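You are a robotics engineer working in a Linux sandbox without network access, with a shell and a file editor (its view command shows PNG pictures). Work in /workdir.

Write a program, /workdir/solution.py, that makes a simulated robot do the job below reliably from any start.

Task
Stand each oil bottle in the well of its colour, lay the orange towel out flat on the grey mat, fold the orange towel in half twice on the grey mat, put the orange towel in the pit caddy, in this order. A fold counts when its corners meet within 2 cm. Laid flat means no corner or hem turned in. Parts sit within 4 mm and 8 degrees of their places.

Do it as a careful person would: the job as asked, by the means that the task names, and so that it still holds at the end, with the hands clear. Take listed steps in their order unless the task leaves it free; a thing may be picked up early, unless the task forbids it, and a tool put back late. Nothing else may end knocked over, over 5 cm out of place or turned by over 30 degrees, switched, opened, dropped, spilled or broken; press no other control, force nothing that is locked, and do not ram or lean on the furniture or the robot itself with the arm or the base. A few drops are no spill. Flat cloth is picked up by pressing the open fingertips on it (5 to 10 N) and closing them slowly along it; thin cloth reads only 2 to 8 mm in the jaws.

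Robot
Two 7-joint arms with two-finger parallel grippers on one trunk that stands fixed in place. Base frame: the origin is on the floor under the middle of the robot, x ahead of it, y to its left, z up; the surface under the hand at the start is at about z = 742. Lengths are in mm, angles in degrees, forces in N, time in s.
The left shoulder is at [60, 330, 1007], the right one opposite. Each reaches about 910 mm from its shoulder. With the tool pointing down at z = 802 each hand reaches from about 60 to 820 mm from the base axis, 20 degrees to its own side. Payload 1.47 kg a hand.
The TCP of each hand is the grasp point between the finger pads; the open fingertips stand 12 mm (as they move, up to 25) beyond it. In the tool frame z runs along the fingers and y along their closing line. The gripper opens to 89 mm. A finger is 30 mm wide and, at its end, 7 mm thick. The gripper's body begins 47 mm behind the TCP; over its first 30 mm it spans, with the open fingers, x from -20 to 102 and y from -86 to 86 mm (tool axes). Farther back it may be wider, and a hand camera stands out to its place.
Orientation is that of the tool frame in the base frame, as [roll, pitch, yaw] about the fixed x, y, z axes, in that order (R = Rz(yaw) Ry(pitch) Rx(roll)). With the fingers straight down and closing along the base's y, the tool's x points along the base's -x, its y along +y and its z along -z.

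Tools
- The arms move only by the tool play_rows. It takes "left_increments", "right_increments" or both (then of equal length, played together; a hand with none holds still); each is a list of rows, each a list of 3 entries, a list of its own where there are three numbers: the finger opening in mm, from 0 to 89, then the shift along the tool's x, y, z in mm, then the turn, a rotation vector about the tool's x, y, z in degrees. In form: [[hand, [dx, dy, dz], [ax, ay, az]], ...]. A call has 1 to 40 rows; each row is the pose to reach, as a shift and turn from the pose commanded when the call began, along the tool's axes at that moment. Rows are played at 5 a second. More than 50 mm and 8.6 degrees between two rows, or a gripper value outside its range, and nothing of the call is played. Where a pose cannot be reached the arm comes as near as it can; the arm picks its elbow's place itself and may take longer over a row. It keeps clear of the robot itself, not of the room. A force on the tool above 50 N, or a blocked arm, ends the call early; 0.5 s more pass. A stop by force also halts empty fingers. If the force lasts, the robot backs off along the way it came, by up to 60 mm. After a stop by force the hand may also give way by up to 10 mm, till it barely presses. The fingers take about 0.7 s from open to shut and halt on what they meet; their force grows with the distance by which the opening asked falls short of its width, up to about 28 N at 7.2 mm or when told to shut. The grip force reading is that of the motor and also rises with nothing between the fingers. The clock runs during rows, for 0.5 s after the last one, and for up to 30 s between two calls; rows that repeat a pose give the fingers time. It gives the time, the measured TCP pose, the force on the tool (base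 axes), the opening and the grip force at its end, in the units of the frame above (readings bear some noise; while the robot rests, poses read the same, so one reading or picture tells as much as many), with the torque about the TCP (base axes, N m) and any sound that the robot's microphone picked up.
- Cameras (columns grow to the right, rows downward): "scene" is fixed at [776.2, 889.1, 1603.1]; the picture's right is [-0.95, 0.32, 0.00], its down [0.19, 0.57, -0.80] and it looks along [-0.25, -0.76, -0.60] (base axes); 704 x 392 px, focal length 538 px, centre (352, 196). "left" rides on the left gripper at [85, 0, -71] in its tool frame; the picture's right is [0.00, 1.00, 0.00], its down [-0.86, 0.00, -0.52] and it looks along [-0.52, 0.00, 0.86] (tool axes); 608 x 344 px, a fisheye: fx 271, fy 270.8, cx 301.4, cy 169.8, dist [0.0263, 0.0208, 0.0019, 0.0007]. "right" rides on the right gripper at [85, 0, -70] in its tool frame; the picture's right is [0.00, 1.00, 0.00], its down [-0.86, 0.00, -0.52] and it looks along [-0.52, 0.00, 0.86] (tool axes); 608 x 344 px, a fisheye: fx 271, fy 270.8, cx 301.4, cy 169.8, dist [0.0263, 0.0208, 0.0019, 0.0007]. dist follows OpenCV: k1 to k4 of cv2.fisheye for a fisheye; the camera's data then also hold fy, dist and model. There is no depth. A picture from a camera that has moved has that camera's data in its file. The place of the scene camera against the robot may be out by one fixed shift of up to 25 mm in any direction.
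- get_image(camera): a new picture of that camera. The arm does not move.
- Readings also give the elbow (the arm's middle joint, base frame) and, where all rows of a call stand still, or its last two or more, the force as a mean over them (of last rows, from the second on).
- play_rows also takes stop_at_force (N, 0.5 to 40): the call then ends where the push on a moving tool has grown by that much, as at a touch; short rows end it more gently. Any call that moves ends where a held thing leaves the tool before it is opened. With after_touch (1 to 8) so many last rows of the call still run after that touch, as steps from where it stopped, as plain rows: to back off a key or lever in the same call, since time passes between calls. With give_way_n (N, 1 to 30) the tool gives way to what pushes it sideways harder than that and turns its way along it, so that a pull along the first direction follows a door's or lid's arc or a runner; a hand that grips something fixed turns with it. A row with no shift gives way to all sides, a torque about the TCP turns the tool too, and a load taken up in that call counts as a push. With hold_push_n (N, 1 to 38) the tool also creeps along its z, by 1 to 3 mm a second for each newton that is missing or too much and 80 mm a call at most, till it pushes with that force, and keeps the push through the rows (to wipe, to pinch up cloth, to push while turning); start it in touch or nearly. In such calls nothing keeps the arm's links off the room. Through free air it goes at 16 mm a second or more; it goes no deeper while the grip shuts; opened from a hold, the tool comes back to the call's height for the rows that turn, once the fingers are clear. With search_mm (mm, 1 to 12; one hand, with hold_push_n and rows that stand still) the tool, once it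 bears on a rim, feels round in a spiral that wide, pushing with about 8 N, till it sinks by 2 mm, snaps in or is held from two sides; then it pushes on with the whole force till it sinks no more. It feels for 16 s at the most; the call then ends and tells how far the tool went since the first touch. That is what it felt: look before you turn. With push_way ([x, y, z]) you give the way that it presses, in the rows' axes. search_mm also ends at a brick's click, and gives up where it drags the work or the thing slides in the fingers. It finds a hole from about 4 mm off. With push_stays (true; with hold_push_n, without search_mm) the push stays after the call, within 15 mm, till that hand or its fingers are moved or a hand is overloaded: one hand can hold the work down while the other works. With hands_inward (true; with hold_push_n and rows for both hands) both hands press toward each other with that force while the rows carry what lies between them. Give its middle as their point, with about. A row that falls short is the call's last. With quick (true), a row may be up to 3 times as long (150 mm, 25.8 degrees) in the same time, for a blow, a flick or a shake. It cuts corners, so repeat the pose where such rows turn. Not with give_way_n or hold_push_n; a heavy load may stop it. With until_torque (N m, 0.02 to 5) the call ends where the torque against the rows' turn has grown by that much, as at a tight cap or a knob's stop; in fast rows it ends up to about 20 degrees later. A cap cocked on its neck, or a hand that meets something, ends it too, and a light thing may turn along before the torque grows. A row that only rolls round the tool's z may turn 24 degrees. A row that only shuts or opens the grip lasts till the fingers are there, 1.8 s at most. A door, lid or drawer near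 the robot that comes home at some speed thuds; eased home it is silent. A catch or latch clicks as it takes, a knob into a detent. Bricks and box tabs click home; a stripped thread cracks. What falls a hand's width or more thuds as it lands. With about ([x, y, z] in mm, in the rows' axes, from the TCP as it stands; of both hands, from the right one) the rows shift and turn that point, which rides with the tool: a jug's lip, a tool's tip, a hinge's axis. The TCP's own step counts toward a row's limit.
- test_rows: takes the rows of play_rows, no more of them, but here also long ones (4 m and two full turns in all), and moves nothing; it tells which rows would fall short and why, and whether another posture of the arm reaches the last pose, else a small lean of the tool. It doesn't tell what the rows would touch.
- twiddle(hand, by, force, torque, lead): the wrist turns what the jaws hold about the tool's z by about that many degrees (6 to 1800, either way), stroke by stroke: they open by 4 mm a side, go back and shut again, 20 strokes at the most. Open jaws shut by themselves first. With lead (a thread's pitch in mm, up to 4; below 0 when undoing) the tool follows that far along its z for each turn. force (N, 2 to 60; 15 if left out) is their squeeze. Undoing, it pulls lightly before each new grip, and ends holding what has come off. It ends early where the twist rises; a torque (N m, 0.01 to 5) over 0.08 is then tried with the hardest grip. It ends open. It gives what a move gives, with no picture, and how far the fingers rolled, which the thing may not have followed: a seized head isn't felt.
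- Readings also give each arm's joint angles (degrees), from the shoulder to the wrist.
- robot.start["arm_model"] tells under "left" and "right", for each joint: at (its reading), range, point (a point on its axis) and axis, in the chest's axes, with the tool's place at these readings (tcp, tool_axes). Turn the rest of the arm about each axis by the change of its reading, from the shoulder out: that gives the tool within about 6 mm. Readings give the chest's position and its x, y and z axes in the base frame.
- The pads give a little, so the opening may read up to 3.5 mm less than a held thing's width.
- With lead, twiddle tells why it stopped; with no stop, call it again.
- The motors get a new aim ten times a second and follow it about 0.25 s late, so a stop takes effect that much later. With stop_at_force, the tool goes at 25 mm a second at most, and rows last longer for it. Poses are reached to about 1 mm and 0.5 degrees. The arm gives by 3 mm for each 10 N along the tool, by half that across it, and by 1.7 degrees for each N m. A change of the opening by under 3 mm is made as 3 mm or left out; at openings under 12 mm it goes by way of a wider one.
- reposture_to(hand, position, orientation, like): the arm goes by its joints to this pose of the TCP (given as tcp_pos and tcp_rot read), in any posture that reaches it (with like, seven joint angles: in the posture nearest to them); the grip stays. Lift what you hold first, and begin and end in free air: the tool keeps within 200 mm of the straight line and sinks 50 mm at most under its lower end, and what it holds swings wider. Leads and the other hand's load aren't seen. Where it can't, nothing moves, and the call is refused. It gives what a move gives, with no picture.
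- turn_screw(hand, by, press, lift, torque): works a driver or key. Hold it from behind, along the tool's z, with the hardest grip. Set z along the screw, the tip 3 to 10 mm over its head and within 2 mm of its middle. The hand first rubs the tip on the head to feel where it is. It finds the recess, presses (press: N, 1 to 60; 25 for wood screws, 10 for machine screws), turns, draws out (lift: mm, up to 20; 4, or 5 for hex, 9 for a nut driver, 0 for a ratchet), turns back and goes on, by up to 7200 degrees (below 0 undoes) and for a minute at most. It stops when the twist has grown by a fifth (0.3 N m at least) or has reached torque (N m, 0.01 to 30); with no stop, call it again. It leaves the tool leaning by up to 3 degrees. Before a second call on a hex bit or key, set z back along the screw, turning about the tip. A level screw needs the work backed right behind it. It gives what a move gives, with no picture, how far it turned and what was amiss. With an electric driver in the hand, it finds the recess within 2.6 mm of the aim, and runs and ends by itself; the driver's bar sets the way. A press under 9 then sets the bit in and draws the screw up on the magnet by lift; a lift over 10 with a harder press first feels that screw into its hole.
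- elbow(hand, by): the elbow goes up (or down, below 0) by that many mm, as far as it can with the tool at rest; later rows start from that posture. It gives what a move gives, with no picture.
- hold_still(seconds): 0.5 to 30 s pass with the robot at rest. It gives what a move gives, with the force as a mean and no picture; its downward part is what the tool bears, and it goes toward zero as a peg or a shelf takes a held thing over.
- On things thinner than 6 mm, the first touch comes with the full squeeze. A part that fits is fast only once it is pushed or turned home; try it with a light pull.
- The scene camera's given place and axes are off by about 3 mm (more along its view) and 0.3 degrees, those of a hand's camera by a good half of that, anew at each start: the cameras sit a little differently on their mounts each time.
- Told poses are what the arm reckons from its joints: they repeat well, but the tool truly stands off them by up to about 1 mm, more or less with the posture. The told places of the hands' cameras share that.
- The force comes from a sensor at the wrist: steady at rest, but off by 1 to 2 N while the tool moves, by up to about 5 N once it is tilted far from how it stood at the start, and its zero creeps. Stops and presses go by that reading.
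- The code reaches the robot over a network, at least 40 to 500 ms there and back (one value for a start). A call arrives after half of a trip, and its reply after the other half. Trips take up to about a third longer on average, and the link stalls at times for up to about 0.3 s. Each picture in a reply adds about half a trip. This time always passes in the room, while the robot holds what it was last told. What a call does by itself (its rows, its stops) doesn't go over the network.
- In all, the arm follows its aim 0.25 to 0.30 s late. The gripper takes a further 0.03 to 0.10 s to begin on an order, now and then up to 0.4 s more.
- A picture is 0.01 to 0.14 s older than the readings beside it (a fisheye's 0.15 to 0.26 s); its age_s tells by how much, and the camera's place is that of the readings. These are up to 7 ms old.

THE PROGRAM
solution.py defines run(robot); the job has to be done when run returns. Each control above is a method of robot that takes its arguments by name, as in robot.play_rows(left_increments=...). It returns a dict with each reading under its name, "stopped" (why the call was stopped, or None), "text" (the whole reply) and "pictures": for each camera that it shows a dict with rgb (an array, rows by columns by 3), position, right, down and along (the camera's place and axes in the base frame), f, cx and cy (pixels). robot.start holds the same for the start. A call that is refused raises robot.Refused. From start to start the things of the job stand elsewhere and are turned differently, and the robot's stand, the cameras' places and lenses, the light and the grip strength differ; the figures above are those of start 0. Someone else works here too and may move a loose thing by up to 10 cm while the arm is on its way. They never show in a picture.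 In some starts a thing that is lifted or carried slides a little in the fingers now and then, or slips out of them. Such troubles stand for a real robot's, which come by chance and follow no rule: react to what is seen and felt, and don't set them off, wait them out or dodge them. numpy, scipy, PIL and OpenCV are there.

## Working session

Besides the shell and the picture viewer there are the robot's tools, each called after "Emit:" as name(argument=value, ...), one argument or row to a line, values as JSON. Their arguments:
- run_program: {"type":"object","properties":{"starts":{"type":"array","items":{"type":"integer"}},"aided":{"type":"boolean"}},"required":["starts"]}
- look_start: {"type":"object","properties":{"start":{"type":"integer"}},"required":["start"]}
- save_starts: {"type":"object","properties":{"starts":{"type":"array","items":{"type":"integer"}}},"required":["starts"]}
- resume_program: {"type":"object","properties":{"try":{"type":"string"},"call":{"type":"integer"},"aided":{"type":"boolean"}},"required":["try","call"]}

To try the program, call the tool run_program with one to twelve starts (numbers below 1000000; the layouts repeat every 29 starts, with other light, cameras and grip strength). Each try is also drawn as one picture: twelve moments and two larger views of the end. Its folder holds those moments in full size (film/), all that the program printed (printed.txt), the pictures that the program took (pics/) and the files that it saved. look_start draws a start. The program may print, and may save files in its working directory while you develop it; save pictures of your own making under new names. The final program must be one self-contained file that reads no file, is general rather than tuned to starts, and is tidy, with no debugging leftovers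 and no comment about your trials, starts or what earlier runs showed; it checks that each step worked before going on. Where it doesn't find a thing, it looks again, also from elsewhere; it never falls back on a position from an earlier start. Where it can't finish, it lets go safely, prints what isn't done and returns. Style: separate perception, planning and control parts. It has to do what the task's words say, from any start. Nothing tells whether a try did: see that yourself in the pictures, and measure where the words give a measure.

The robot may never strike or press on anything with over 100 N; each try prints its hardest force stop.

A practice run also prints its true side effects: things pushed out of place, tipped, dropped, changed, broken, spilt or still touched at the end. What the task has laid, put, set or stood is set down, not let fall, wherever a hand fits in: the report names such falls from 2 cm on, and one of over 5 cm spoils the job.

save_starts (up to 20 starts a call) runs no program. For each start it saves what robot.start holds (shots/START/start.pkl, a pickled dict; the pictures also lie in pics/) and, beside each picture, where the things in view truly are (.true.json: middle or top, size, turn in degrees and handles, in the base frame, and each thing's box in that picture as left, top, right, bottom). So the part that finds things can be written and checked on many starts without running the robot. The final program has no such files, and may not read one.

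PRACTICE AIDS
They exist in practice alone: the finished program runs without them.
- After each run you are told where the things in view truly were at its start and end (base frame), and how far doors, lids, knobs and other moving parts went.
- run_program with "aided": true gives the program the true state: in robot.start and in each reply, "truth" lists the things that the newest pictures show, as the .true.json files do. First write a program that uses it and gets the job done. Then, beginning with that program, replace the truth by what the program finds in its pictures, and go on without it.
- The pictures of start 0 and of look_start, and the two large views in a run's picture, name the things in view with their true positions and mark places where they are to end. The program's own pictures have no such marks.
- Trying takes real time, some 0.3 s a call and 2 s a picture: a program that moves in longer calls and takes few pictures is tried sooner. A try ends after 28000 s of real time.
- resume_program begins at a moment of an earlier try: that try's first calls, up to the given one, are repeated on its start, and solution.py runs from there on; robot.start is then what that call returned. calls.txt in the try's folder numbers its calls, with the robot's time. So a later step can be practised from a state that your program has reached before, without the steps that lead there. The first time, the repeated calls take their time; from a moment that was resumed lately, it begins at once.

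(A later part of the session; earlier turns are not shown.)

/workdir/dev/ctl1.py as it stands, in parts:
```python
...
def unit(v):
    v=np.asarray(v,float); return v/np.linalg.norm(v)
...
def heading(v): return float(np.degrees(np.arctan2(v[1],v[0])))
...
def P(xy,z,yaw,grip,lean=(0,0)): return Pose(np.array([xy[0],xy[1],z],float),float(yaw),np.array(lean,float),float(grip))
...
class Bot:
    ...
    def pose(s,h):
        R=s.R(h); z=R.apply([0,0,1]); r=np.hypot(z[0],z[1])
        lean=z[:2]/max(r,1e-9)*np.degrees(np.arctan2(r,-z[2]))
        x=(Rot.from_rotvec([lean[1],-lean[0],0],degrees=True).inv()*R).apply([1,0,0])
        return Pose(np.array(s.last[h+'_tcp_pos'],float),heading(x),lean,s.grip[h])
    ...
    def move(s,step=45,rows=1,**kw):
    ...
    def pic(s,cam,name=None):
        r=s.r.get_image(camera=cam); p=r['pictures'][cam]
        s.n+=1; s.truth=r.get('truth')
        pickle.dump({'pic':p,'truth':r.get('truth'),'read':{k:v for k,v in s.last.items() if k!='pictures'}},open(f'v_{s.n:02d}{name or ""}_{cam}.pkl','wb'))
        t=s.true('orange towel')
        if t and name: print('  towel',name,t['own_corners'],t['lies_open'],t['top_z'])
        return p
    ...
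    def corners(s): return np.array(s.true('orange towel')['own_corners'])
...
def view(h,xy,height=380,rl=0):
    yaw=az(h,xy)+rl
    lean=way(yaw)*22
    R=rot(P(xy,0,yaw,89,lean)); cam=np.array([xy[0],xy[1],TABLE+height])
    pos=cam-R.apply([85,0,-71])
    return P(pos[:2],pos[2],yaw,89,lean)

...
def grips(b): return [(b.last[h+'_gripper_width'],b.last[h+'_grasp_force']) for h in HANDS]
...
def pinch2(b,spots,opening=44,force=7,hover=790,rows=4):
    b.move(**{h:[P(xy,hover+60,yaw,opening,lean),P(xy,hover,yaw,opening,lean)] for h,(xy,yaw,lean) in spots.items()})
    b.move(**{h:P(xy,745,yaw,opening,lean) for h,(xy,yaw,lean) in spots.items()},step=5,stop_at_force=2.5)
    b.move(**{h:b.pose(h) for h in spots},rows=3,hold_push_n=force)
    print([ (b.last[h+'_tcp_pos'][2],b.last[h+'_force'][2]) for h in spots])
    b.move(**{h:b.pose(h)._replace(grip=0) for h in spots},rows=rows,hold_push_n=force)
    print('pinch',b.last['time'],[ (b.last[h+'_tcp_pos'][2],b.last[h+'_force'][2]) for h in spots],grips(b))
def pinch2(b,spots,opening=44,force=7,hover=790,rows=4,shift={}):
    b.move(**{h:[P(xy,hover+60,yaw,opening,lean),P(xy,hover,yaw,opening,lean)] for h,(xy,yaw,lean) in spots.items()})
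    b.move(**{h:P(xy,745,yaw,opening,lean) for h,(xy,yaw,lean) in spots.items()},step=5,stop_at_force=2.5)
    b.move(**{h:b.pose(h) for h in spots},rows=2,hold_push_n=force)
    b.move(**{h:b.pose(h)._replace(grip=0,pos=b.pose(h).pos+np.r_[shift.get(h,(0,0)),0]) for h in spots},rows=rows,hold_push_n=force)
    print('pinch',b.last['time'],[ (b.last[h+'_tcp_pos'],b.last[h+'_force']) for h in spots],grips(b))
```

View /workdir/pics/m.png

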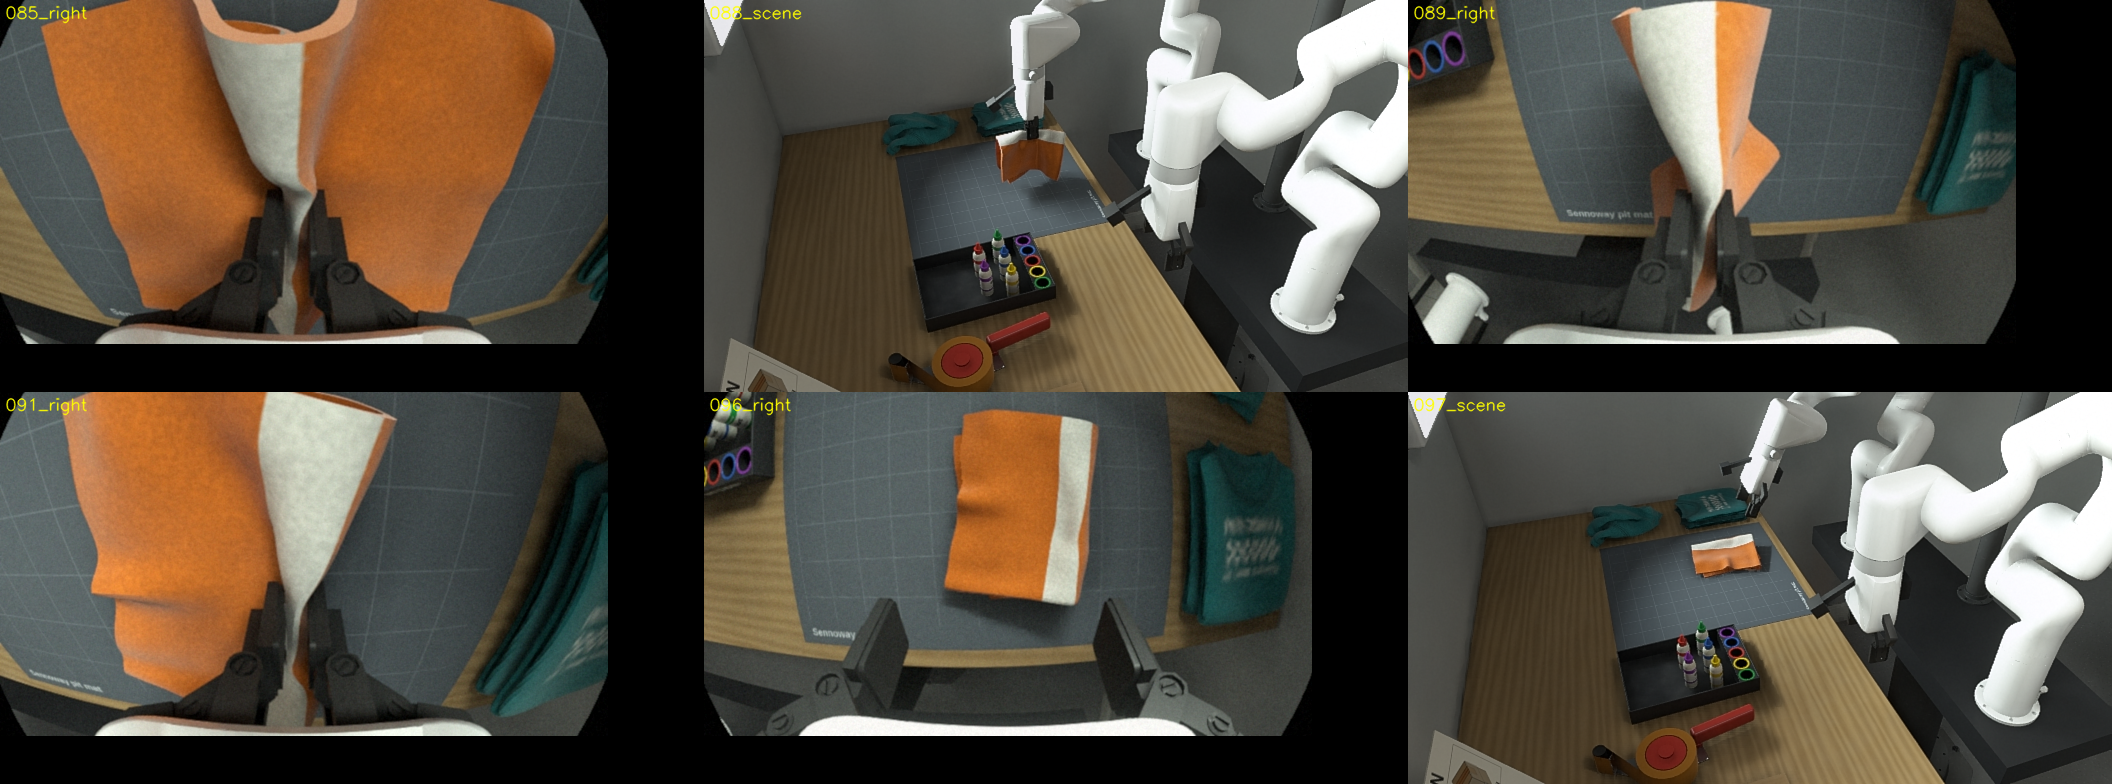

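```bash
cd /workdir; ls; ls dev runs; cat dev/ctl1.py; cat geo.py
```

```text
dev
geo.py
last.sh
mont.py
pics
runs
shots
solution.py
start0
summ.py
top.py
dev:
ctl0.py
ctl1.py
e1.py
e10.py
e2.py
e3.py
e4.py
e5.py
e6.py
e7.py
e8.py
e9.py

runs:
003_start0
004_start20
005_start20
006_start0
006_start9
007_start0
008_start0
009_start0
010_start0
011_start0
012_start0
013_start0
014_start0
015_start0
import numpy as np, cv2, pickle, time
from collections import namedtuple
from scipy.spatial.transform import Rotation as Rot
HANDS=('left','right')
SH={'left':np.array([60,330,1007.]),'right':np.array([60,-330,1007.])}
TABLE=742.
def unit(v):
    v=np.asarray(v,float); return v/np.linalg.norm(v)
def wrap(a): return (a+180.)%360.-180.
def heading(v): return float(np.degrees(np.arctan2(v[1],v[0])))
def way(a): return np.array([np.cos(np.radians(a)),np.sin(np.radians(a))])
Pose=namedtuple('Pose','pos yaw lean grip')
def P(xy,z,yaw,grip,lean=(0,0)): return Pose(np.array([xy[0],xy[1],z],float),float(yaw),np.array(lean,float),float(grip))
def rot(p):
    return Rot.from_rotvec([p.lean[1],-p.lean[0],0],degrees=True)*Rot.from_euler('xyz',[180,0,p.yaw],degrees=True)
def az(h,pos): return heading(np.asarray(pos)[:2]-SH[h][:2])
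def roll(h,p): return wrap(p.yaw-az(h,p.pos))
def pick_yaw(h,xy,closing,prefer=None):
    """yaw whose closing line has the given heading"""
    c=[closing+90,closing-90]
    ok=[y for y in c if abs(wrap(y-az(h,xy)))<150]
    if prefer is None: return min(ok,key=lambda y:abs(wrap(y-az(h,xy))))
    return min(ok,key=lambda y:abs(wrap(y-az(h,xy))-wrap(prefer-az(h,xy))))
def stretch(h,p):
    z=rot(p).apply([0,0,1]); w=p.pos-247*z-SH[h]
    a=w@z; r=np.linalg.norm(w-a*z)
    return np.hypot(a,r-76)
class Bot:
    def __init__(s,robot):
        s.r=robot; s.last=robot.start; s.n=0; s.quiet=True
        s.grip={h:(0. if s.last[h+'_grasp_force']>10 else min(89.,round(s.last[h+'_gripper_width']))) for h in HANDS}
        s.truth=robot.start.get('truth')
    def R(s,h): return Rot.from_euler('xyz',s.last[h+'_tcp_rot'],degrees=True)
    def pose(s,h):
        R=s.R(h); z=R.apply([0,0,1]); r=np.hypot(z[0],z[1])
        lean=z[:2]/max(r,1e-9)*np.degrees(np.arctan2(r,-z[2]))
        x=(Rot.from_rotvec([lean[1],-lean[0],0],degrees=True).inv()*R).apply([1,0,0])
        return Pose(np.array(s.last[h+'_tcp_pos'],float),heading(x),lean,s.grip[h])
    def mix(s,h,a,b,t):
        pos=a.pos+(b.pos-a.pos)*t; r0=roll(h,a); r1=roll(h,b)
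        turn=(r1-r0)+wrap(az(h,b.pos)-az(h,a.pos))
        return Pose(pos,a.yaw+turn*t,a.lean+(b.lean-a.lean)*t,a.grip+(b.grip-a.grip)*t)
    def count(s,h,a,b,step):
        turn=(roll(h,b)-roll(h,a))+wrap(az(h,b.pos)-az(h,a.pos))
        ang=np.hypot(turn,np.linalg.norm(b.lean-a.lean))*(1+np.radians(max(np.linalg.norm(a.lean),np.linalg.norm(b.lean)))*0.3)
        return int(max(1,np.ceil(np.linalg.norm(b.pos-a.pos)/step),np.ceil(ang/8.)))
    def move(s,step=45,rows=1,**kw):
        wps={h:(kw.pop(h)) for h in HANDS if h in kw}
        wps={h:[s.pose(h)]+([w] if isinstance(w,Pose) else list(w)) for h,w in wps.items()}
        m=max(len(w) for w in wps.values()); wps={h:w+[w[-1]]*(m-len(w)) for h,w in wps.items()}
        path={h:[] for h in wps}
        for i in range(m-1):
            n=max([rows]+[s.count(h,w[i],w[i+1],step) for h,w in wps.items()])
            for h,w in wps.items(): path[h]+=[s.mix(h,w[i],w[i+1],k/n) for k in range(1,n+1)]
        return s.play(path,**kw)
    def play(s,path,**kw):
        n=len(next(iter(path.values())))
        for i in range(0,n,40):
            a={}
            for h,p in path.items():
                inv=s.R(h).inv(); p0=np.array(s.last[h+'_tcp_pos'])
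                a[h+'_increments']=[[float(np.clip(q.grip,0,89)),inv.apply(q.pos-p0).tolist(),(inv*rot(q)).as_rotvec(degrees=True).tolist()] for q in p[i:i+40]]
            s.last=s.r.play_rows(**a,**kw)
            for h,p in path.items():
                q=p[i:i+40][-1]; s.grip[h]=q.grip; mp=np.array(s.last[h+'_tcp_pos'])
                if not s.quiet or (np.linalg.norm(mp-q.pos)>6 and not kw) or (s.last['stopped'] and 'as much' not in s.last['stopped']): print(f"  t={s.last['time']} {h[0]} {mp.round(1)} err {(mp-q.pos).round(1)} {np.degrees((s.R(h).inv()*rot(q)).magnitude()):.1f}d F {s.last[h+'_force']} w {s.last[h+'_gripper_width']}/{s.last[h+'_grasp_force']} roll {roll(h,q):.0f} q {np.round(s.last[h+'_joint angles']).astype(int).tolist()} {(s.last['stopped'] or '')[:70]}")
            if s.last['stopped']: break
        return s.last
    def pic(s,cam,name=None):
        r=s.r.get_image(camera=cam); p=r['pictures'][cam]
        s.n+=1; s.truth=r.get('truth')
        pickle.dump({'pic':p,'truth':r.get('truth'),'read':{k:v for k,v in s.last.items() if k!='pictures'}},open(f'v_{s.n:02d}{name or ""}_{cam}.pkl','wb'))
        t=s.true('orange towel')
        if t and name: print('  towel',name,t['own_corners'],t['lies_open'],t['top_z'])
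        return p
    def true(s,name):
        for t in s.truth or []:
            if t['name']==name: return t
    def corners(s): return np.array(s.true('orange towel')['own_corners'])
    def pinch(s,spots,opening=44,force=7,hover=800,rows=4):
        """spots: hand -> (xy,yaw,lean)"""
        s.move(**{h:[s.pose(h)._replace(pos=np.r_[s.pose(h).pos[:2],max(s.pose(h).pos[2],hover+40)]),P(xy,hover+40,yaw,opening,lean),P(xy,hover,yaw,opening,lean)] for h,(xy,yaw,lean) in spots.items()})
        for h,(xy,yaw,lean) in spots.items():
            s.move(**{h:P(xy,745,yaw,opening,lean)},step=5,stop_at_force=3)
            s.move(**{h:s.pose(h)._replace(grip=0)},rows=rows,hold_push_n=force)
            print('  pinch',h,s.last['time'],s.last[h+'_tcp_pos'][2],s.last[h+'_gripper_width'],s.last[h+'_grasp_force'])
    def look(s,h,xy,name=None,height=380,yaw=None):
        yaw=(az(h,xy)+(-90 if h=='left' else 90)) if yaw is None else yaw
        lean=way(yaw)*22
        R=rot(P(xy,0,yaw,89,lean)); cam=np.array([xy[0],xy[1],TABLE+height])
        pos=cam-R.apply([85,0,-71])
        s.move(**{h:P(pos[:2],pos[2],yaw,89,lean)})
        s.r.hold_still(seconds=0.5)
        return s.pic(h,name)
    def repost(s,h,p):
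        a=az(h,p.pos); sg=-1 if h=='left' else 1
        like=[sg*a,10,0,100,0,80,-sg*roll(h,p)]
        s.last=s.r.reposture_to(hand=h,position=p.pos.tolist(),orientation=rot(p).as_euler('xyz',degrees=True).tolist(),like=like)
        if s.last['stopped']: print(f"  t={s.last['time']} repost {h[0]} {s.last[h+'_tcp_pos']} q {np.round(s.last[h+'_joint angles']).astype(int).tolist()} elbow {s.last[h+'_elbow']} {s.last['stopped']}")
def reach(h,xy,z,grip,rl=0,yaw=None,limit=630):
    a=az(h,xy)
    for l in range(0,91,2):
        p=P(xy,z,a+rl if yaw is None else yaw,grip,way(a)*l)
        if stretch(h,p)<limit: return p
    return p
def view(h,xy,height=380,rl=0):
    yaw=az(h,xy)+rl
    lean=way(yaw)*22
    R=rot(P(xy,0,yaw,89,lean)); cam=np.array([xy[0],xy[1],TABLE+height])
    pos=cam-R.apply([85,0,-71])
    return P(pos[:2],pos[2],yaw,89,lean)

def two(x,y,z,w,yl=0,yr=0): return dict(left=reach('left',(x,y+w/2),z,0,yaw=yl),right=reach('right',(x,y-w/2),z,0,yaw=yr))
def both(b,path,**kw): b.move(left=[p['left'] for p in path],right=[p['right'] for p in path],**kw)
def grips(b): return [(b.last[h+'_gripper_width'],b.last[h+'_grasp_force']) for h in HANDS]
def release(b,hands=HANDS,back=(0,0,120),opening=40):
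    b.move(**{h:b.pose(h)._replace(grip=opening) for h in hands},rows=3)
    b.move(**{h:b.pose(h)._replace(pos=b.pose(h).pos+back) for h in hands},step=25)
def pinch2(b,spots,opening=44,force=7,hover=790,rows=4):
    b.move(**{h:[P(xy,hover+60,yaw,opening,lean),P(xy,hover,yaw,opening,lean)] for h,(xy,yaw,lean) in spots.items()})
    b.move(**{h:P(xy,745,yaw,opening,lean) for h,(xy,yaw,lean) in spots.items()},step=5,stop_at_force=2.5)
    b.move(**{h:b.pose(h) for h in spots},rows=3,hold_push_n=force)
    print([ (b.last[h+'_tcp_pos'][2],b.last[h+'_force'][2]) for h in spots])
    b.move(**{h:b.pose(h)._replace(grip=0) for h in spots},rows=rows,hold_push_n=force)
    print('pinch',b.last['time'],[ (b.last[h+'_tcp_pos'][2],b.last[h+'_force'][2]) for h in spots],grips(b))
def pinch2(b,spots,opening=44,force=7,hover=790,rows=4,shift={}):
    b.move(**{h:[P(xy,hover+60,yaw,opening,lean),P(xy,hover,yaw,opening,lean)] for h,(xy,yaw,lean) in spots.items()})
    b.move(**{h:P(xy,745,yaw,opening,lean) for h,(xy,yaw,lean) in spots.items()},step=5,stop_at_force=2.5)
    b.move(**{h:b.pose(h) for h in spots},rows=2,hold_push_n=force)
    b.move(**{h:b.pose(h)._replace(grip=0,pos=b.pose(h).pos+np.r_[shift.get(h,(0,0)),0]) for h in spots},rows=rows,hold_push_n=force)
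    print('pinch',b.last['time'],[ (b.last[h+'_tcp_pos'],b.last[h+'_force']) for h in spots],grips(b))
import numpy as np, cv2
def project(cam,P):
    P=np.asarray(P,float); d=P-np.asarray(cam['position'])
    x=d@np.asarray(cam['right']); y=d@np.asarray(cam['down']); z=d@np.asarray(cam['along'])
    if cam.get('model')=='fisheye':
        r=np.hypot(x,y); th=np.arctan2(r,z); k=cam['dist']; t2=th*th
        td=th*(1+t2*(k[0]+t2*(k[1]+t2*(k[2]+t2*k[3]))))
        s=td/np.maximum(r,1e-9)
        return np.stack([cam['cx']+cam['f']*x*s,cam['cy']+cam['fy']*y*s],-1)
    return np.stack([cam['cx']+cam['f']*x/z,cam['cy']+cam['f']*y/z],-1)
def rays(cam,uv):
    uv=np.asarray(uv,float)
    a=(uv[...,0]-cam['cx'])/cam['f']; b=(uv[...,1]-cam['cy'])/cam.get('fy',cam['f'])
    if cam.get('model')=='fisheye':
        td=np.hypot(a,b); th=td.copy(); k=cam['dist']
        for _ in range(8):
            t2=th*th
            f=th*(1+t2*(k[0]+t2*(k[1]+t2*(k[2]+t2*k[3]))))-td
            df=1+t2*(3*k[0]+t2*(5*k[1]+t2*(7*k[2]+t2*9*k[3])))
            th=th-f/df
        s=np.sin(th)/np.maximum(td,1e-9); x,y,z=a*s,b*s,np.cos(th)
    else:
        n=np.sqrt(a*a+b*b+1); x,y,z=a/n,b/n,1/n
    return x[...,None]*np.asarray(cam['right'])+y[...,None]*np.asarray(cam['down'])+z[...,None]*np.asarray(cam['along'])
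def on_plane(cam,uv,z):
    r=rays(cam,uv); p=np.asarray(cam['position'])
    return p+r*((z-p[2])/r[...,2])[...,None]
def topview(cam,x0,x1,y0,y1,z,res=1.0):
    # up = +x, left=+y
    xs=np.arange(x1,x0,-res); ys=np.arange(y1,y0,-res)
    X,Y=np.meshgrid(xs,ys,indexing='ij')
    uv=project(cam,np.stack([X,Y,np.full_like(X,z)],-1)).astype(np.float32)
    return cv2.remap(cam['rgb'],uv[...,0],uv[...,1],cv2.INTER_CUBIC)
```

```bash
cd /workdir; cat dev/e8.py; echo ------; cat dev/e9.py; echo ------; cat dev/e10.py; cat mont.py last.sh
```

```text
def run(robot):
    b=Bot(robot)
    b.pic('right'); m=np.array([565,-305,741]); x0=m[0]-247+45; y=m[1]+10
    c=b.corners()
    l,r=(0,1) if c[0][1]>c[1][1] else (1,0)
    u=unit(c[l][:2]-c[r][:2]); v=np.array([u[1],-u[0]]); yaw=heading(v)
    pl=c[l][:2]-u*20+v*13; pr=c[r][:2]+u*20+v*13
    b.move(left=P(pl,940,yaw,44),right=P(pr,940,yaw,44))
    pinch2(b,{'left':(pl,yaw,(0,0)),'right':(pr,yaw,(0,0))},opening=42,shift={'left':-u*16,'right':u*16},rows=6)
    b.pic('right','grip'); b.pic('left')
    Y=dict(yl=0,yr=0)
    b.move(**two(x0+100,y,1140,180,**Y),step=30)
    b.move(**two(x0+100,y,1140,330,**Y),step=2,stop_at_force=1.5)
    w=b.last['left_tcp_pos'][1]-b.last['right_tcp_pos'][1]; print('width',w,grips(b))
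    w-=6
    b.move(**two(x0+380,y,1135,w,**Y),step=30)
    robot.hold_still(seconds=1)
    b.pic('scene','hang')
    both(b,[two(x0+x,y,z,w,**Y) for x,z in [(290,1040),(200,950),(100,855),(20,784),(0,772)]],step=20)
    b.pic('right','laid'); print(grips(b))
    release(b,opening=44)
    b.move(left=reach('left',(400,300),1000,89),right=view('right',(x0+190,y),430))
    b.pic('right','laid')
------
def run(robot):
    b=Bot(robot)
    b.pic('right'); m=np.array([565,-305,741]); x0=m[0]-247+70; y=m[1]+30
    c=b.corners()[:,:2]
    ml=(c[1]+c[2])/2+[0,3]; mr=(c[0]+c[3])/2+[0,-3]
    u=unit(ml-mr); v=np.array([u[1],-u[0]]); yaw=heading(-u)
    pl=ml-u*20; pr=mr+u*20
    b.move(left=P(pl,940,yaw,44),right=P(pr,940,yaw,44))
    pinch2(b,{'left':(pl,yaw,(0,0)),'right':(pr,yaw,(0,0))},opening=44)
    b.pic('right','grip'); b.pic('left')
    Y=dict(yl=-90,yr=-90); w=np.linalg.norm(pl-pr); mid=(pl+pr)/2
    b.move(**two(mid[0],mid[1],975,w,**Y),step=20)
    b.move(**two(x0+200,y,965,w,**Y),step=20)
    b.last=robot.hold_still(seconds=1)
    b.pic('scene','hang');b.pic('right')
    both(b,[two(x0+x,y,z,w,**Y) for x,z in [(160,920),(100,865),(20,792),(0,775)]],step=15)
    b.pic('right','laid'); print(grips(b))
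    release(b,opening=30)
    b.move(left=reach('left',(400,300),1000,89),right=view('right',(x0+100,y),300))
    b.pic('right','laid')
------
def run(robot):
    b=Bot(robot)
    b.pic('right'); m=np.array([565,-305,741])
    c=b.corners()[:,:2]
    u=unit(c[1]+c[2]-c[0]-c[3]); v=np.array([u[1],-u[0]]); yaw=heading(v)
    p=c.mean(0)-v*88
    pinch2(b,{'right':(p,yaw,(0,0))},opening=56,force=9,rows=6)
    b.pic('right','grip')
    b.move(right=P(p,925,yaw,0),step=15)
    b.last=robot.hold_still(seconds=1)
    b.pic('scene','hang');b.pic('right')
    b.move(right=[P(p+u*s,z,yaw,0) for s,z in [(-30,880),(-80,835),(-120,795),(-135,780)]],step=15)
    b.pic('right','laid'); print(grips(b))
    release(b,['right'],opening=35)
    b.move(right=view('right',p-u*70,280))
    b.pic('right','laid'); b.pic('scene')
import sys,cv2,numpy as np
def mont(ims,cols,out,scale=1.0):
    h=max(i.shape[0] for i in ims); w=max(i.shape[1] for i in ims)
    l=[]
    for i in ims:
        c=np.zeros((h,w,3),np.uint8); c[:i.shape[0],:i.shape[1]]=i; l.append(c)
    while len(l)%cols: l.append(np.zeros((h,w,3),np.uint8))
    m=np.vstack([np.hstack(l[i:i+cols]) for i in range(0,len(l),cols)])
    if scale!=1: m=cv2.resize(m,None,fx=scale,fy=scale,interpolation=cv2.INTER_CUBIC if scale>1 else cv2.INTER_AREA)
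    cv2.imwrite(out,m)
if __name__=='__main__':
    cols=int(sys.argv[1]); sc=float(sys.argv[2]); ims=[]
    for f in sys.argv[3:]:
        im=cv2.imread(f); cv2.putText(im,f.split('/')[-1][:-4],(5,18),0,0.55,(0,255,255),1,cv2.LINE_AA); ims.append(im)
    mont(ims,cols,'/workdir/pics/m.png',sc)
cd /workdir; n=${3:-1}; python3 mont.py ${1:-3} ${2:-1} $(for d in $(ls -dtr runs/* | tail -$n); do ls $d/pics/*.png | grep -v /000_; done); for d in $(ls -dtr runs/* | tail -$n); do tail -1 $d/calls.txt; done; date
```

```bash
cd /workdir; ls runs/015_start0 runs/015_start0/pics; python3 mont.py 3 1 $(ls runs/015_start0/pics/*.png | tail -8); tail -25 runs/015_start0/calls.txt
```

```text
runs/015_start0:
calls.txt
film
film.png
pics
printed.txt
solution.py
v_01_right.pkl
v_02grip_right.pkl
v_03hang_scene.pkl
v_04_right.pkl
v_05laid_right.pkl
v_06laid_right.pkl
v_07_scene.pkl

runs/015_start0/pics:
077_right.json
077_right.png
078_right.json
078_right.png
085_right.json
085_right.png
088_scene.json
088_scene.png
089_right.json
089_right.png
091_right.json
091_right.png
096_right.json
096_right.png
097_scene.json
097_scene.png
49 105.2 s get_image
50 105.4 s get_image
51 110.2 s play_rows
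52 110.3 s get_image
53 117.2 s play_rows
54 119.7 s play_rows
55 123.2 s play_rows
56 123.4 s get_image
57 123.6 s get_image
58 125.6 s play_rows
59 127.4 s play_rows
60 128.4 s play_rows
61 132.2 s play_rows
62 132.4 s get_image
63 135.4 s play_rows
64 137.1 s hold_still
65 137.3 s get_image
66 137.5 s get_image
67 141.2 s play_rows
68 141.4 s get_image
69 144.3 s play_rows
70 146.0 s play_rows
71 147.5 s play_rows
72 147.7 s get_image
73 147.9 s get_image
```

View /workdir/pics/m.png

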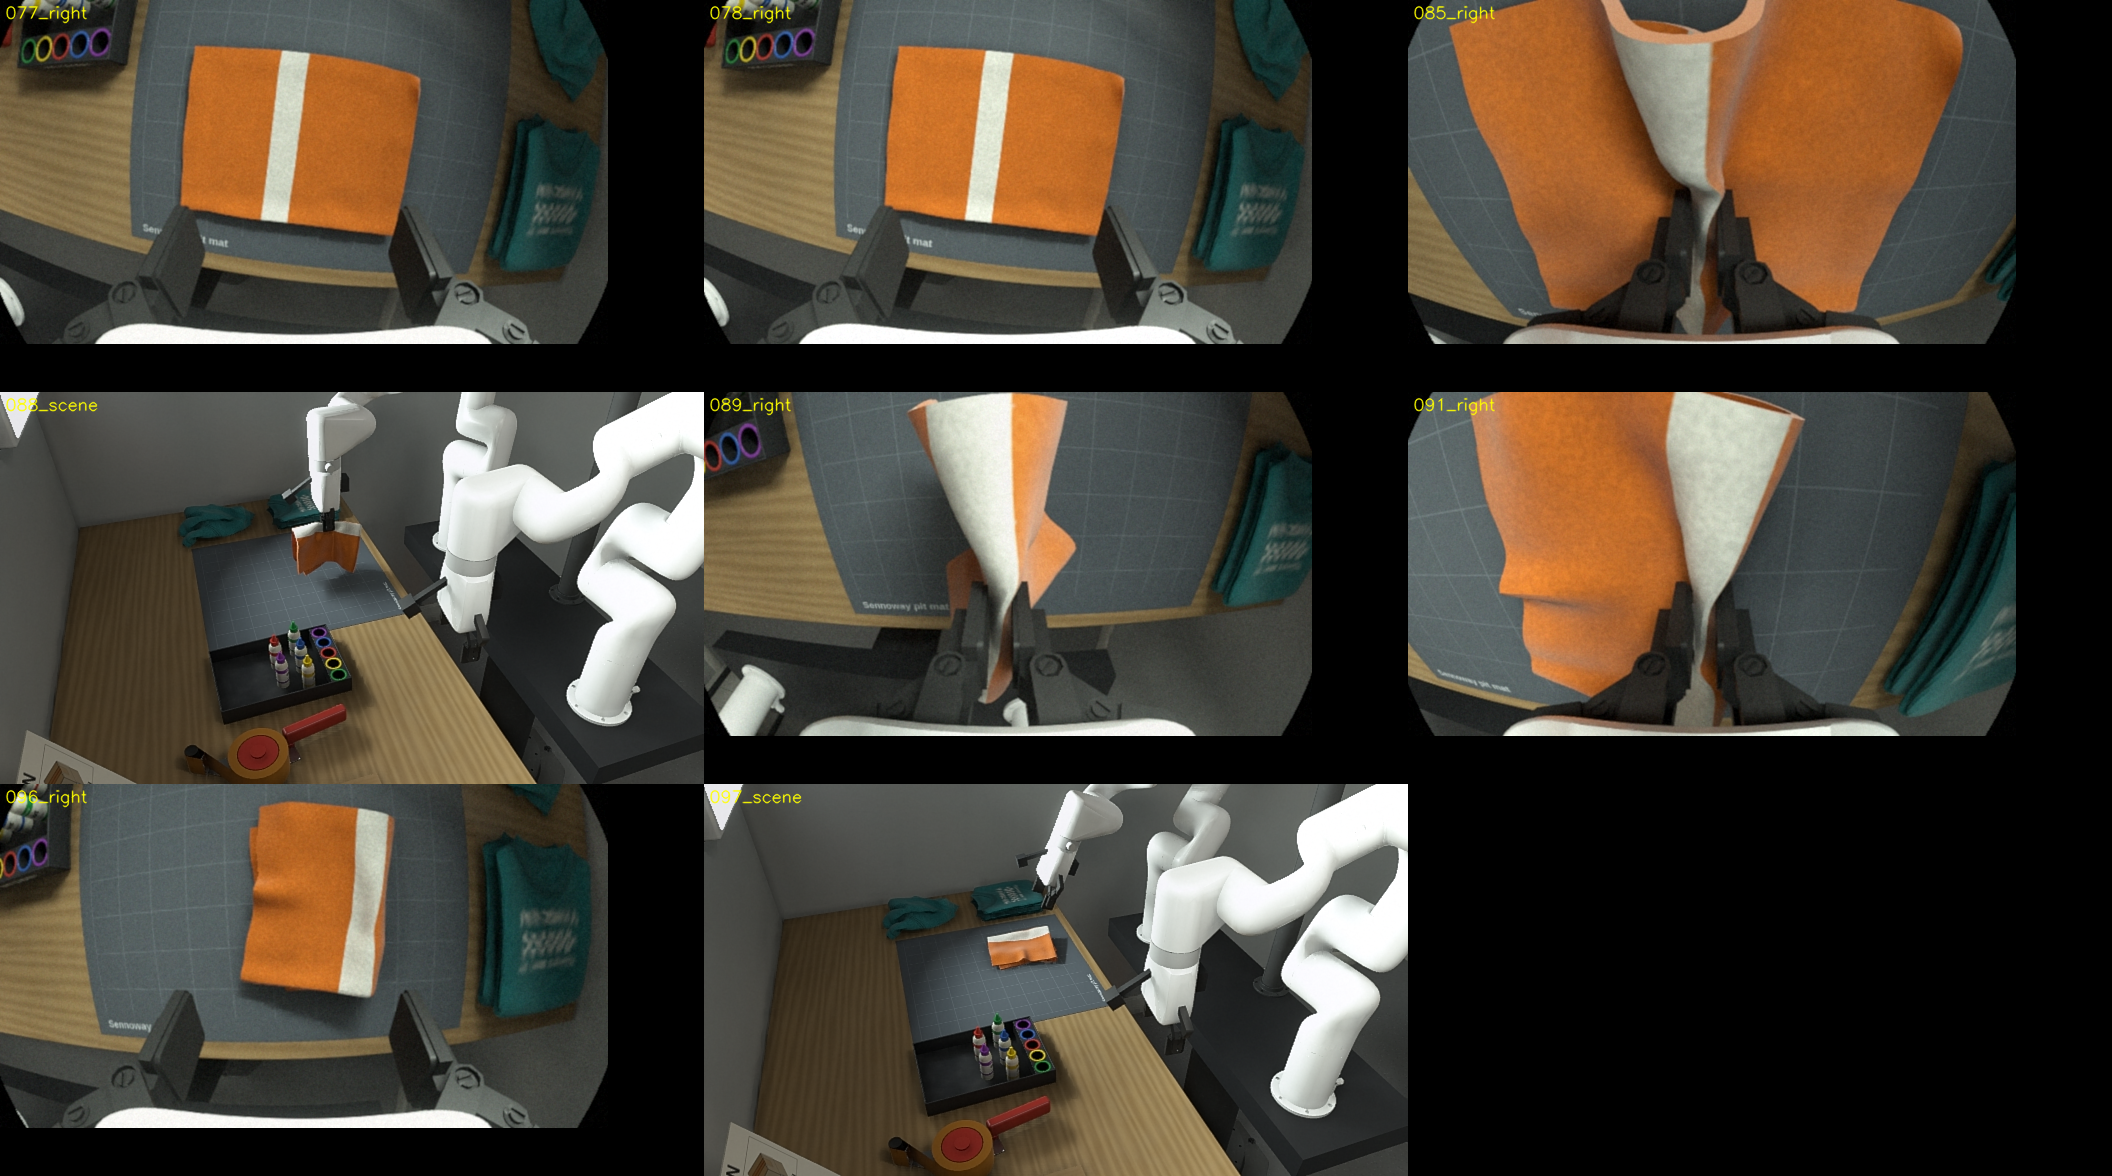

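View /workdir/start0/pics/000_scene.png

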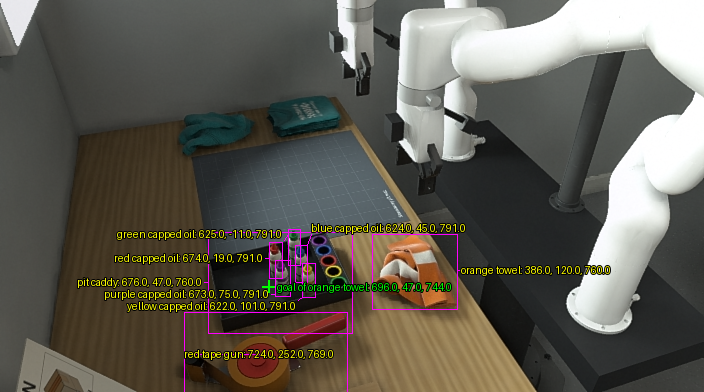

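```bash
cd /workdir; python3 -c "
import pickle
for f in ['runs/015_start0/v_01_right.pkl','runs/015_start0/v_07_scene.pkl']:
    d=pickle.load(open(f,'rb'))
    for t in d['truth']: print(t)
    print()
"; cat runs/015_start0/printed.txt
```

```text
{'name': 'pit caddy', 'centre': [676.0, 47.0, 760.0], 'size': [184.0, 274.0, 40.0], 'yaw': -89.0, 'tilt': 0, 'foot_top_z': [740.0, 780.0]}
{'name': 'green capped oil', 'centre': [625.0, -11.0, 791.0], 'size': [26.0, 26.0, 95.0], 'yaw': -89.0, 'tilt': 0, 'foot_top_z': [744.0, 839.0]}
{'name': 'yellow capped oil', 'centre': [622.0, 101.0, 791.0], 'size': [26.0, 26.0, 95.0], 'yaw': -89.0, 'tilt': 0, 'foot_top_z': [744.0, 839.0]}
{'name': 'red capped oil', 'centre': [674.0, 19.0, 791.0], 'size': [26.0, 26.0, 95.0], 'yaw': -89.0, 'tilt': 0, 'foot_top_z': [744.0, 839.0]}
{'name': 'blue capped oil', 'centre': [624.0, 45.0, 791.0], 'size': [26.0, 26.0, 95.0], 'yaw': -89.0, 'tilt': 0, 'foot_top_z': [744.0, 839.0]}
{'name': 'purple capped oil', 'centre': [673.0, 75.0, 791.0], 'size': [26.0, 26.0, 95.0], 'yaw': -89.0, 'tilt': 0, 'foot_top_z': [744.0, 839.0]}
{'name': 'orange towel', 'centre': [470.0, -276.0, 748.0], 'corners': [[377.0, -149.0, 756.0], [377.0, -402.0, 758.0], [558.0, -403.0, 752.0], [563.0, -147.0, 752.0]], 'top_z': 762.0, 'own_corners': [[549.0, -406.0, 749.0], [554.0, -151.0, 746.0], [563.0, -147.0, 752.0], [558.0, -403.0, 752.0]], 'lies_open': 0.52}
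{'name': 'grey mat', 'top': [565.0, -305.0, 741.0], 'size': [474.0, 494.0], 'yaw': 90.0}
{'name': 'pit caddy', 'top': [696.0, 47.0, 744.0], 'size': [176.0, 226.0], 'yaw': 91.0}
{'name': 'brown spares carton right bottom flap', 'centre': [599.0, 415.0, 744.0], 'handles': [[572.0, 438.0, 743.0]], 'moves': 'turns', 'axis': [0.0, 1.0, -0.03], 'pivot': [635.0, 415.0, 744.0], 'now': -0.0, 'shut_open': [90.0, 0.0]}
{'name': 'brown spares carton back bottom flap', 'centre': [595.0, 445.0, 751.0], 'handles': [[568.0, 413.0, 751.0]], 'moves': 'turns', 'axis': [0.0, -1.0, 0.0], 'pivot': [631.0, 445.0, 751.0], 'now': 0.0, 'shut_open': [90.0, 0.0]}
{'name': 'brown spares carton right wall', 'centre': [682.0, 415.0, 744.0], 'moves': 'turns', 'axis': [-1.0, 0.0, 0.0], 'pivot': [682.0, 485.0, 743.0], 'now': 2.0, 'shut_open': [90.0, 0.0]}
{'name': 'brown spares carton back wall', 'centre': [682.0, 445.0, 751.0], 'moves': 'turns', 'axis': [-1.0, 0.0, 0.0], 'pivot': [682.0, 345.0, 749.0], 'now': 178.0, 'shut_open': [90.0, 0.0]}
{'name': 'folded club t-shirt', 'centre': [445.0, -655.0, 771.0], 'size': [189.0, 229.0, 21.0], 'yaw': -89.0, 'tilt': 0, 'foot_top_z': [761.0, 782.0]}
{'name': 'folded club t-shirt', 'centre': [455.0, -650.0, 750.0], 'size': [189.0, 229.0, 21.0], 'yaw': -91.0, 'tilt': 0, 'foot_top_z': [738.0, 762.0]}
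{'name': 'red tape gun', 'centre': [724.0, 252.0, 769.0], 'size': [307.0, 125.0, 58.0], 'yaw': 10.0, 'tilt': 0, 'foot_top_z': [740.0, 798.0], 'handles': [[635.0, 219.0, 769.0]]}

{'name': 'pit caddy', 'centre': [676.0, 47.0, 760.0], 'size': [184.0, 274.0, 40.0], 'yaw': -89.0, 'tilt': 0, 'foot_top_z': [740.0, 780.0]}
{'name': 'green capped oil', 'centre': [625.0, -11.0, 791.0], 'size': [26.0, 26.0, 95.0], 'yaw': -89.0, 'tilt': 0, 'foot_top_z': [744.0, 839.0]}
{'name': 'yellow capped oil', 'centre': [622.0, 101.0, 791.0], 'size': [26.0, 26.0, 95.0], 'yaw': -89.0, 'tilt': 0, 'foot_top_z': [744.0, 839.0]}
{'name': 'red capped oil', 'centre': [674.0, 19.0, 791.0], 'size': [26.0, 26.0, 95.0], 'yaw': -89.0, 'tilt': 0, 'foot_top_z': [744.0, 839.0]}
{'name': 'blue capped oil', 'centre': [624.0, 45.0, 791.0], 'size': [26.0, 26.0, 95.0], 'yaw': -89.0, 'tilt': 0, 'foot_top_z': [744.0, 839.0]}
{'name': 'purple capped oil', 'centre': [673.0, 75.0, 791.0], 'size': [26.0, 26.0, 95.0], 'yaw': -89.0, 'tilt': 0, 'foot_top_z': [744.0, 839.0]}
{'name': 'orange towel', 'centre': [473.0, -371.0, 756.0], 'corners': [[384.0, -418.0, 756.0], [556.0, -446.0, 753.0], [573.0, -311.0, 753.0], [399.0, -285.0, 760.0]], 'top_z': 787.0, 'own_corners': [[555.0, -321.0, 744.0], [553.0, -299.0, 745.0], [573.0, -311.0, 753.0], [550.0, -344.0, 744.0]], 'lies_open': 0.26}
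{'name': 'grey mat', 'top': [565.0, -305.0, 741.0], 'size': [474.0, 494.0], 'yaw': 90.0}
{'name': 'pit caddy', 'top': [696.0, 47.0, 744.0], 'size': [176.0, 226.0], 'yaw': 91.0}
{'name': 'brown spares carton right bottom flap', 'centre': [599.0, 415.0, 744.0], 'handles': [[572.0, 438.0, 743.0]], 'moves': 'turns', 'axis': [0.0, 1.0, -0.03], 'pivot': [635.0, 415.0, 744.0], 'now': -0.0, 'shut_open': [90.0, 0.0]}
{'name': 'brown spares carton back bottom flap', 'centre': [595.0, 445.0, 751.0], 'handles': [[568.0, 413.0, 751.0]], 'moves': 'turns', 'axis': [0.0, -1.0, 0.0], 'pivot': [631.0, 445.0, 751.0], 'now': 0.0, 'shut_open': [90.0, 0.0]}
{'name': 'folded club t-shirt', 'centre': [445.0, -655.0, 771.0], 'size': [189.0, 229.0, 21.0], 'yaw': -89.0, 'tilt': 0, 'foot_top_z': [761.0, 782.0]}
{'name': 'folded club t-shirt', 'centre': [455.0, -650.0, 750.0], 'size': [189.0, 229.0, 21.0], 'yaw': -91.0, 'tilt': 0, 'foot_top_z': [738.0, 762.0]}
{'name': 'brown spares carton right wall', 'centre': [682.0, 415.0, 744.0], 'moves': 'turns', 'axis': [-1.0, 0.0, 0.0], 'pivot': [682.0, 485.0, 743.0], 'now': 2.0, 'shut_open': [90.0, 0.0]}
{'name': 'brown spares carton back wall', 'centre': [682.0, 445.0, 751.0], 'moves': 'turns', 'axis': [-1.0, 0.0, 0.0], 'pivot': [682.0, 345.0, 749.0], 'now': 178.0, 'shut_open': [90.0, 0.0]}
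{'name': 'red tape gun', 'centre': [724.0, 252.0, 769.0], 'size': [307.0, 125.0, 58.0], 'yaw': 10.0, 'tilt': 0, 'foot_top_z': [740.0, 798.0], 'handles': [[635.0, 219.0, 769.0]]}

pinch 132.2 [([470.1, -274.4, 773.4], [-2.0, 0.4, 10.7])] [(88.8, 0.0), (10.8, 25.4)]
  towel grip [[553.0, -384.0, 749.0], [561.0, -176.0, 746.0], [570.0, -172.0, 753.0], [561.0, -381.0, 753.0]] 0.41 793.0
  towel hang [[548.0, -284.0, 781.0], [539.0, -250.0, 782.0], [559.0, -233.0, 802.0], [551.0, -310.0, 791.0]] 0.12 915.0
  towel laid [[554.0, -325.0, 744.0], [551.0, -302.0, 745.0], [570.0, -313.0, 755.0], [548.0, -346.0, 744.0]] 0.24 786.0
[(88.8, 0.0), (10.5, 24.6)]
  towel laid [[555.0, -321.0, 744.0], [553.0, -299.0, 745.0], [573.0, -311.0, 753.0], [550.0, -344.0, 744.0]] 0.26 787.0
```

```bash
cd /workdir; cat > dev/e11.py <<'EOF'
def run(robot):
    b=Bot(robot)
    b.pic('right'); m=np.array([565,-305,741])
    c=b.corners()[:,:2]
    u=unit(c[1]+c[2]-c[0]-c[3]); v=np.array([u[1],-u[0]]); yaw=heading(v)
    p=c.mean(0)-v*60+u*5
    pinch2(b,{'right':(p,yaw,(0,0))},opening=50,force=9,rows=6)
    b.pic('right','grip')
    q=p+u*60
    b.move(right=P(q,925,yaw,0),step=15)
    b.last=robot.hold_still(seconds=1)
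    b.pic('scene','hang')
    b.move(right=[P(q+u*s,z,yaw,0,u*l) for s,z,l in [(-30,875,10),(-80,830,30),(-120,795,48),(-150,778,55)]],step=15)
    b.pic('scene','laid'); print(grips(b))
    b.move(right=b.pose('right')._replace(grip=30),rows=3)
    b.move(right=b.pose('right')._replace(pos=b.pose('right').pos+np.r_[-u*50,45]),step=15)
    b.move(right=view('right',q-u*70,280))
    b.pic('right','laid')
EOF
cat dev/ctl1.py dev/e11.py > solution.py
```

```text
(no output)
```

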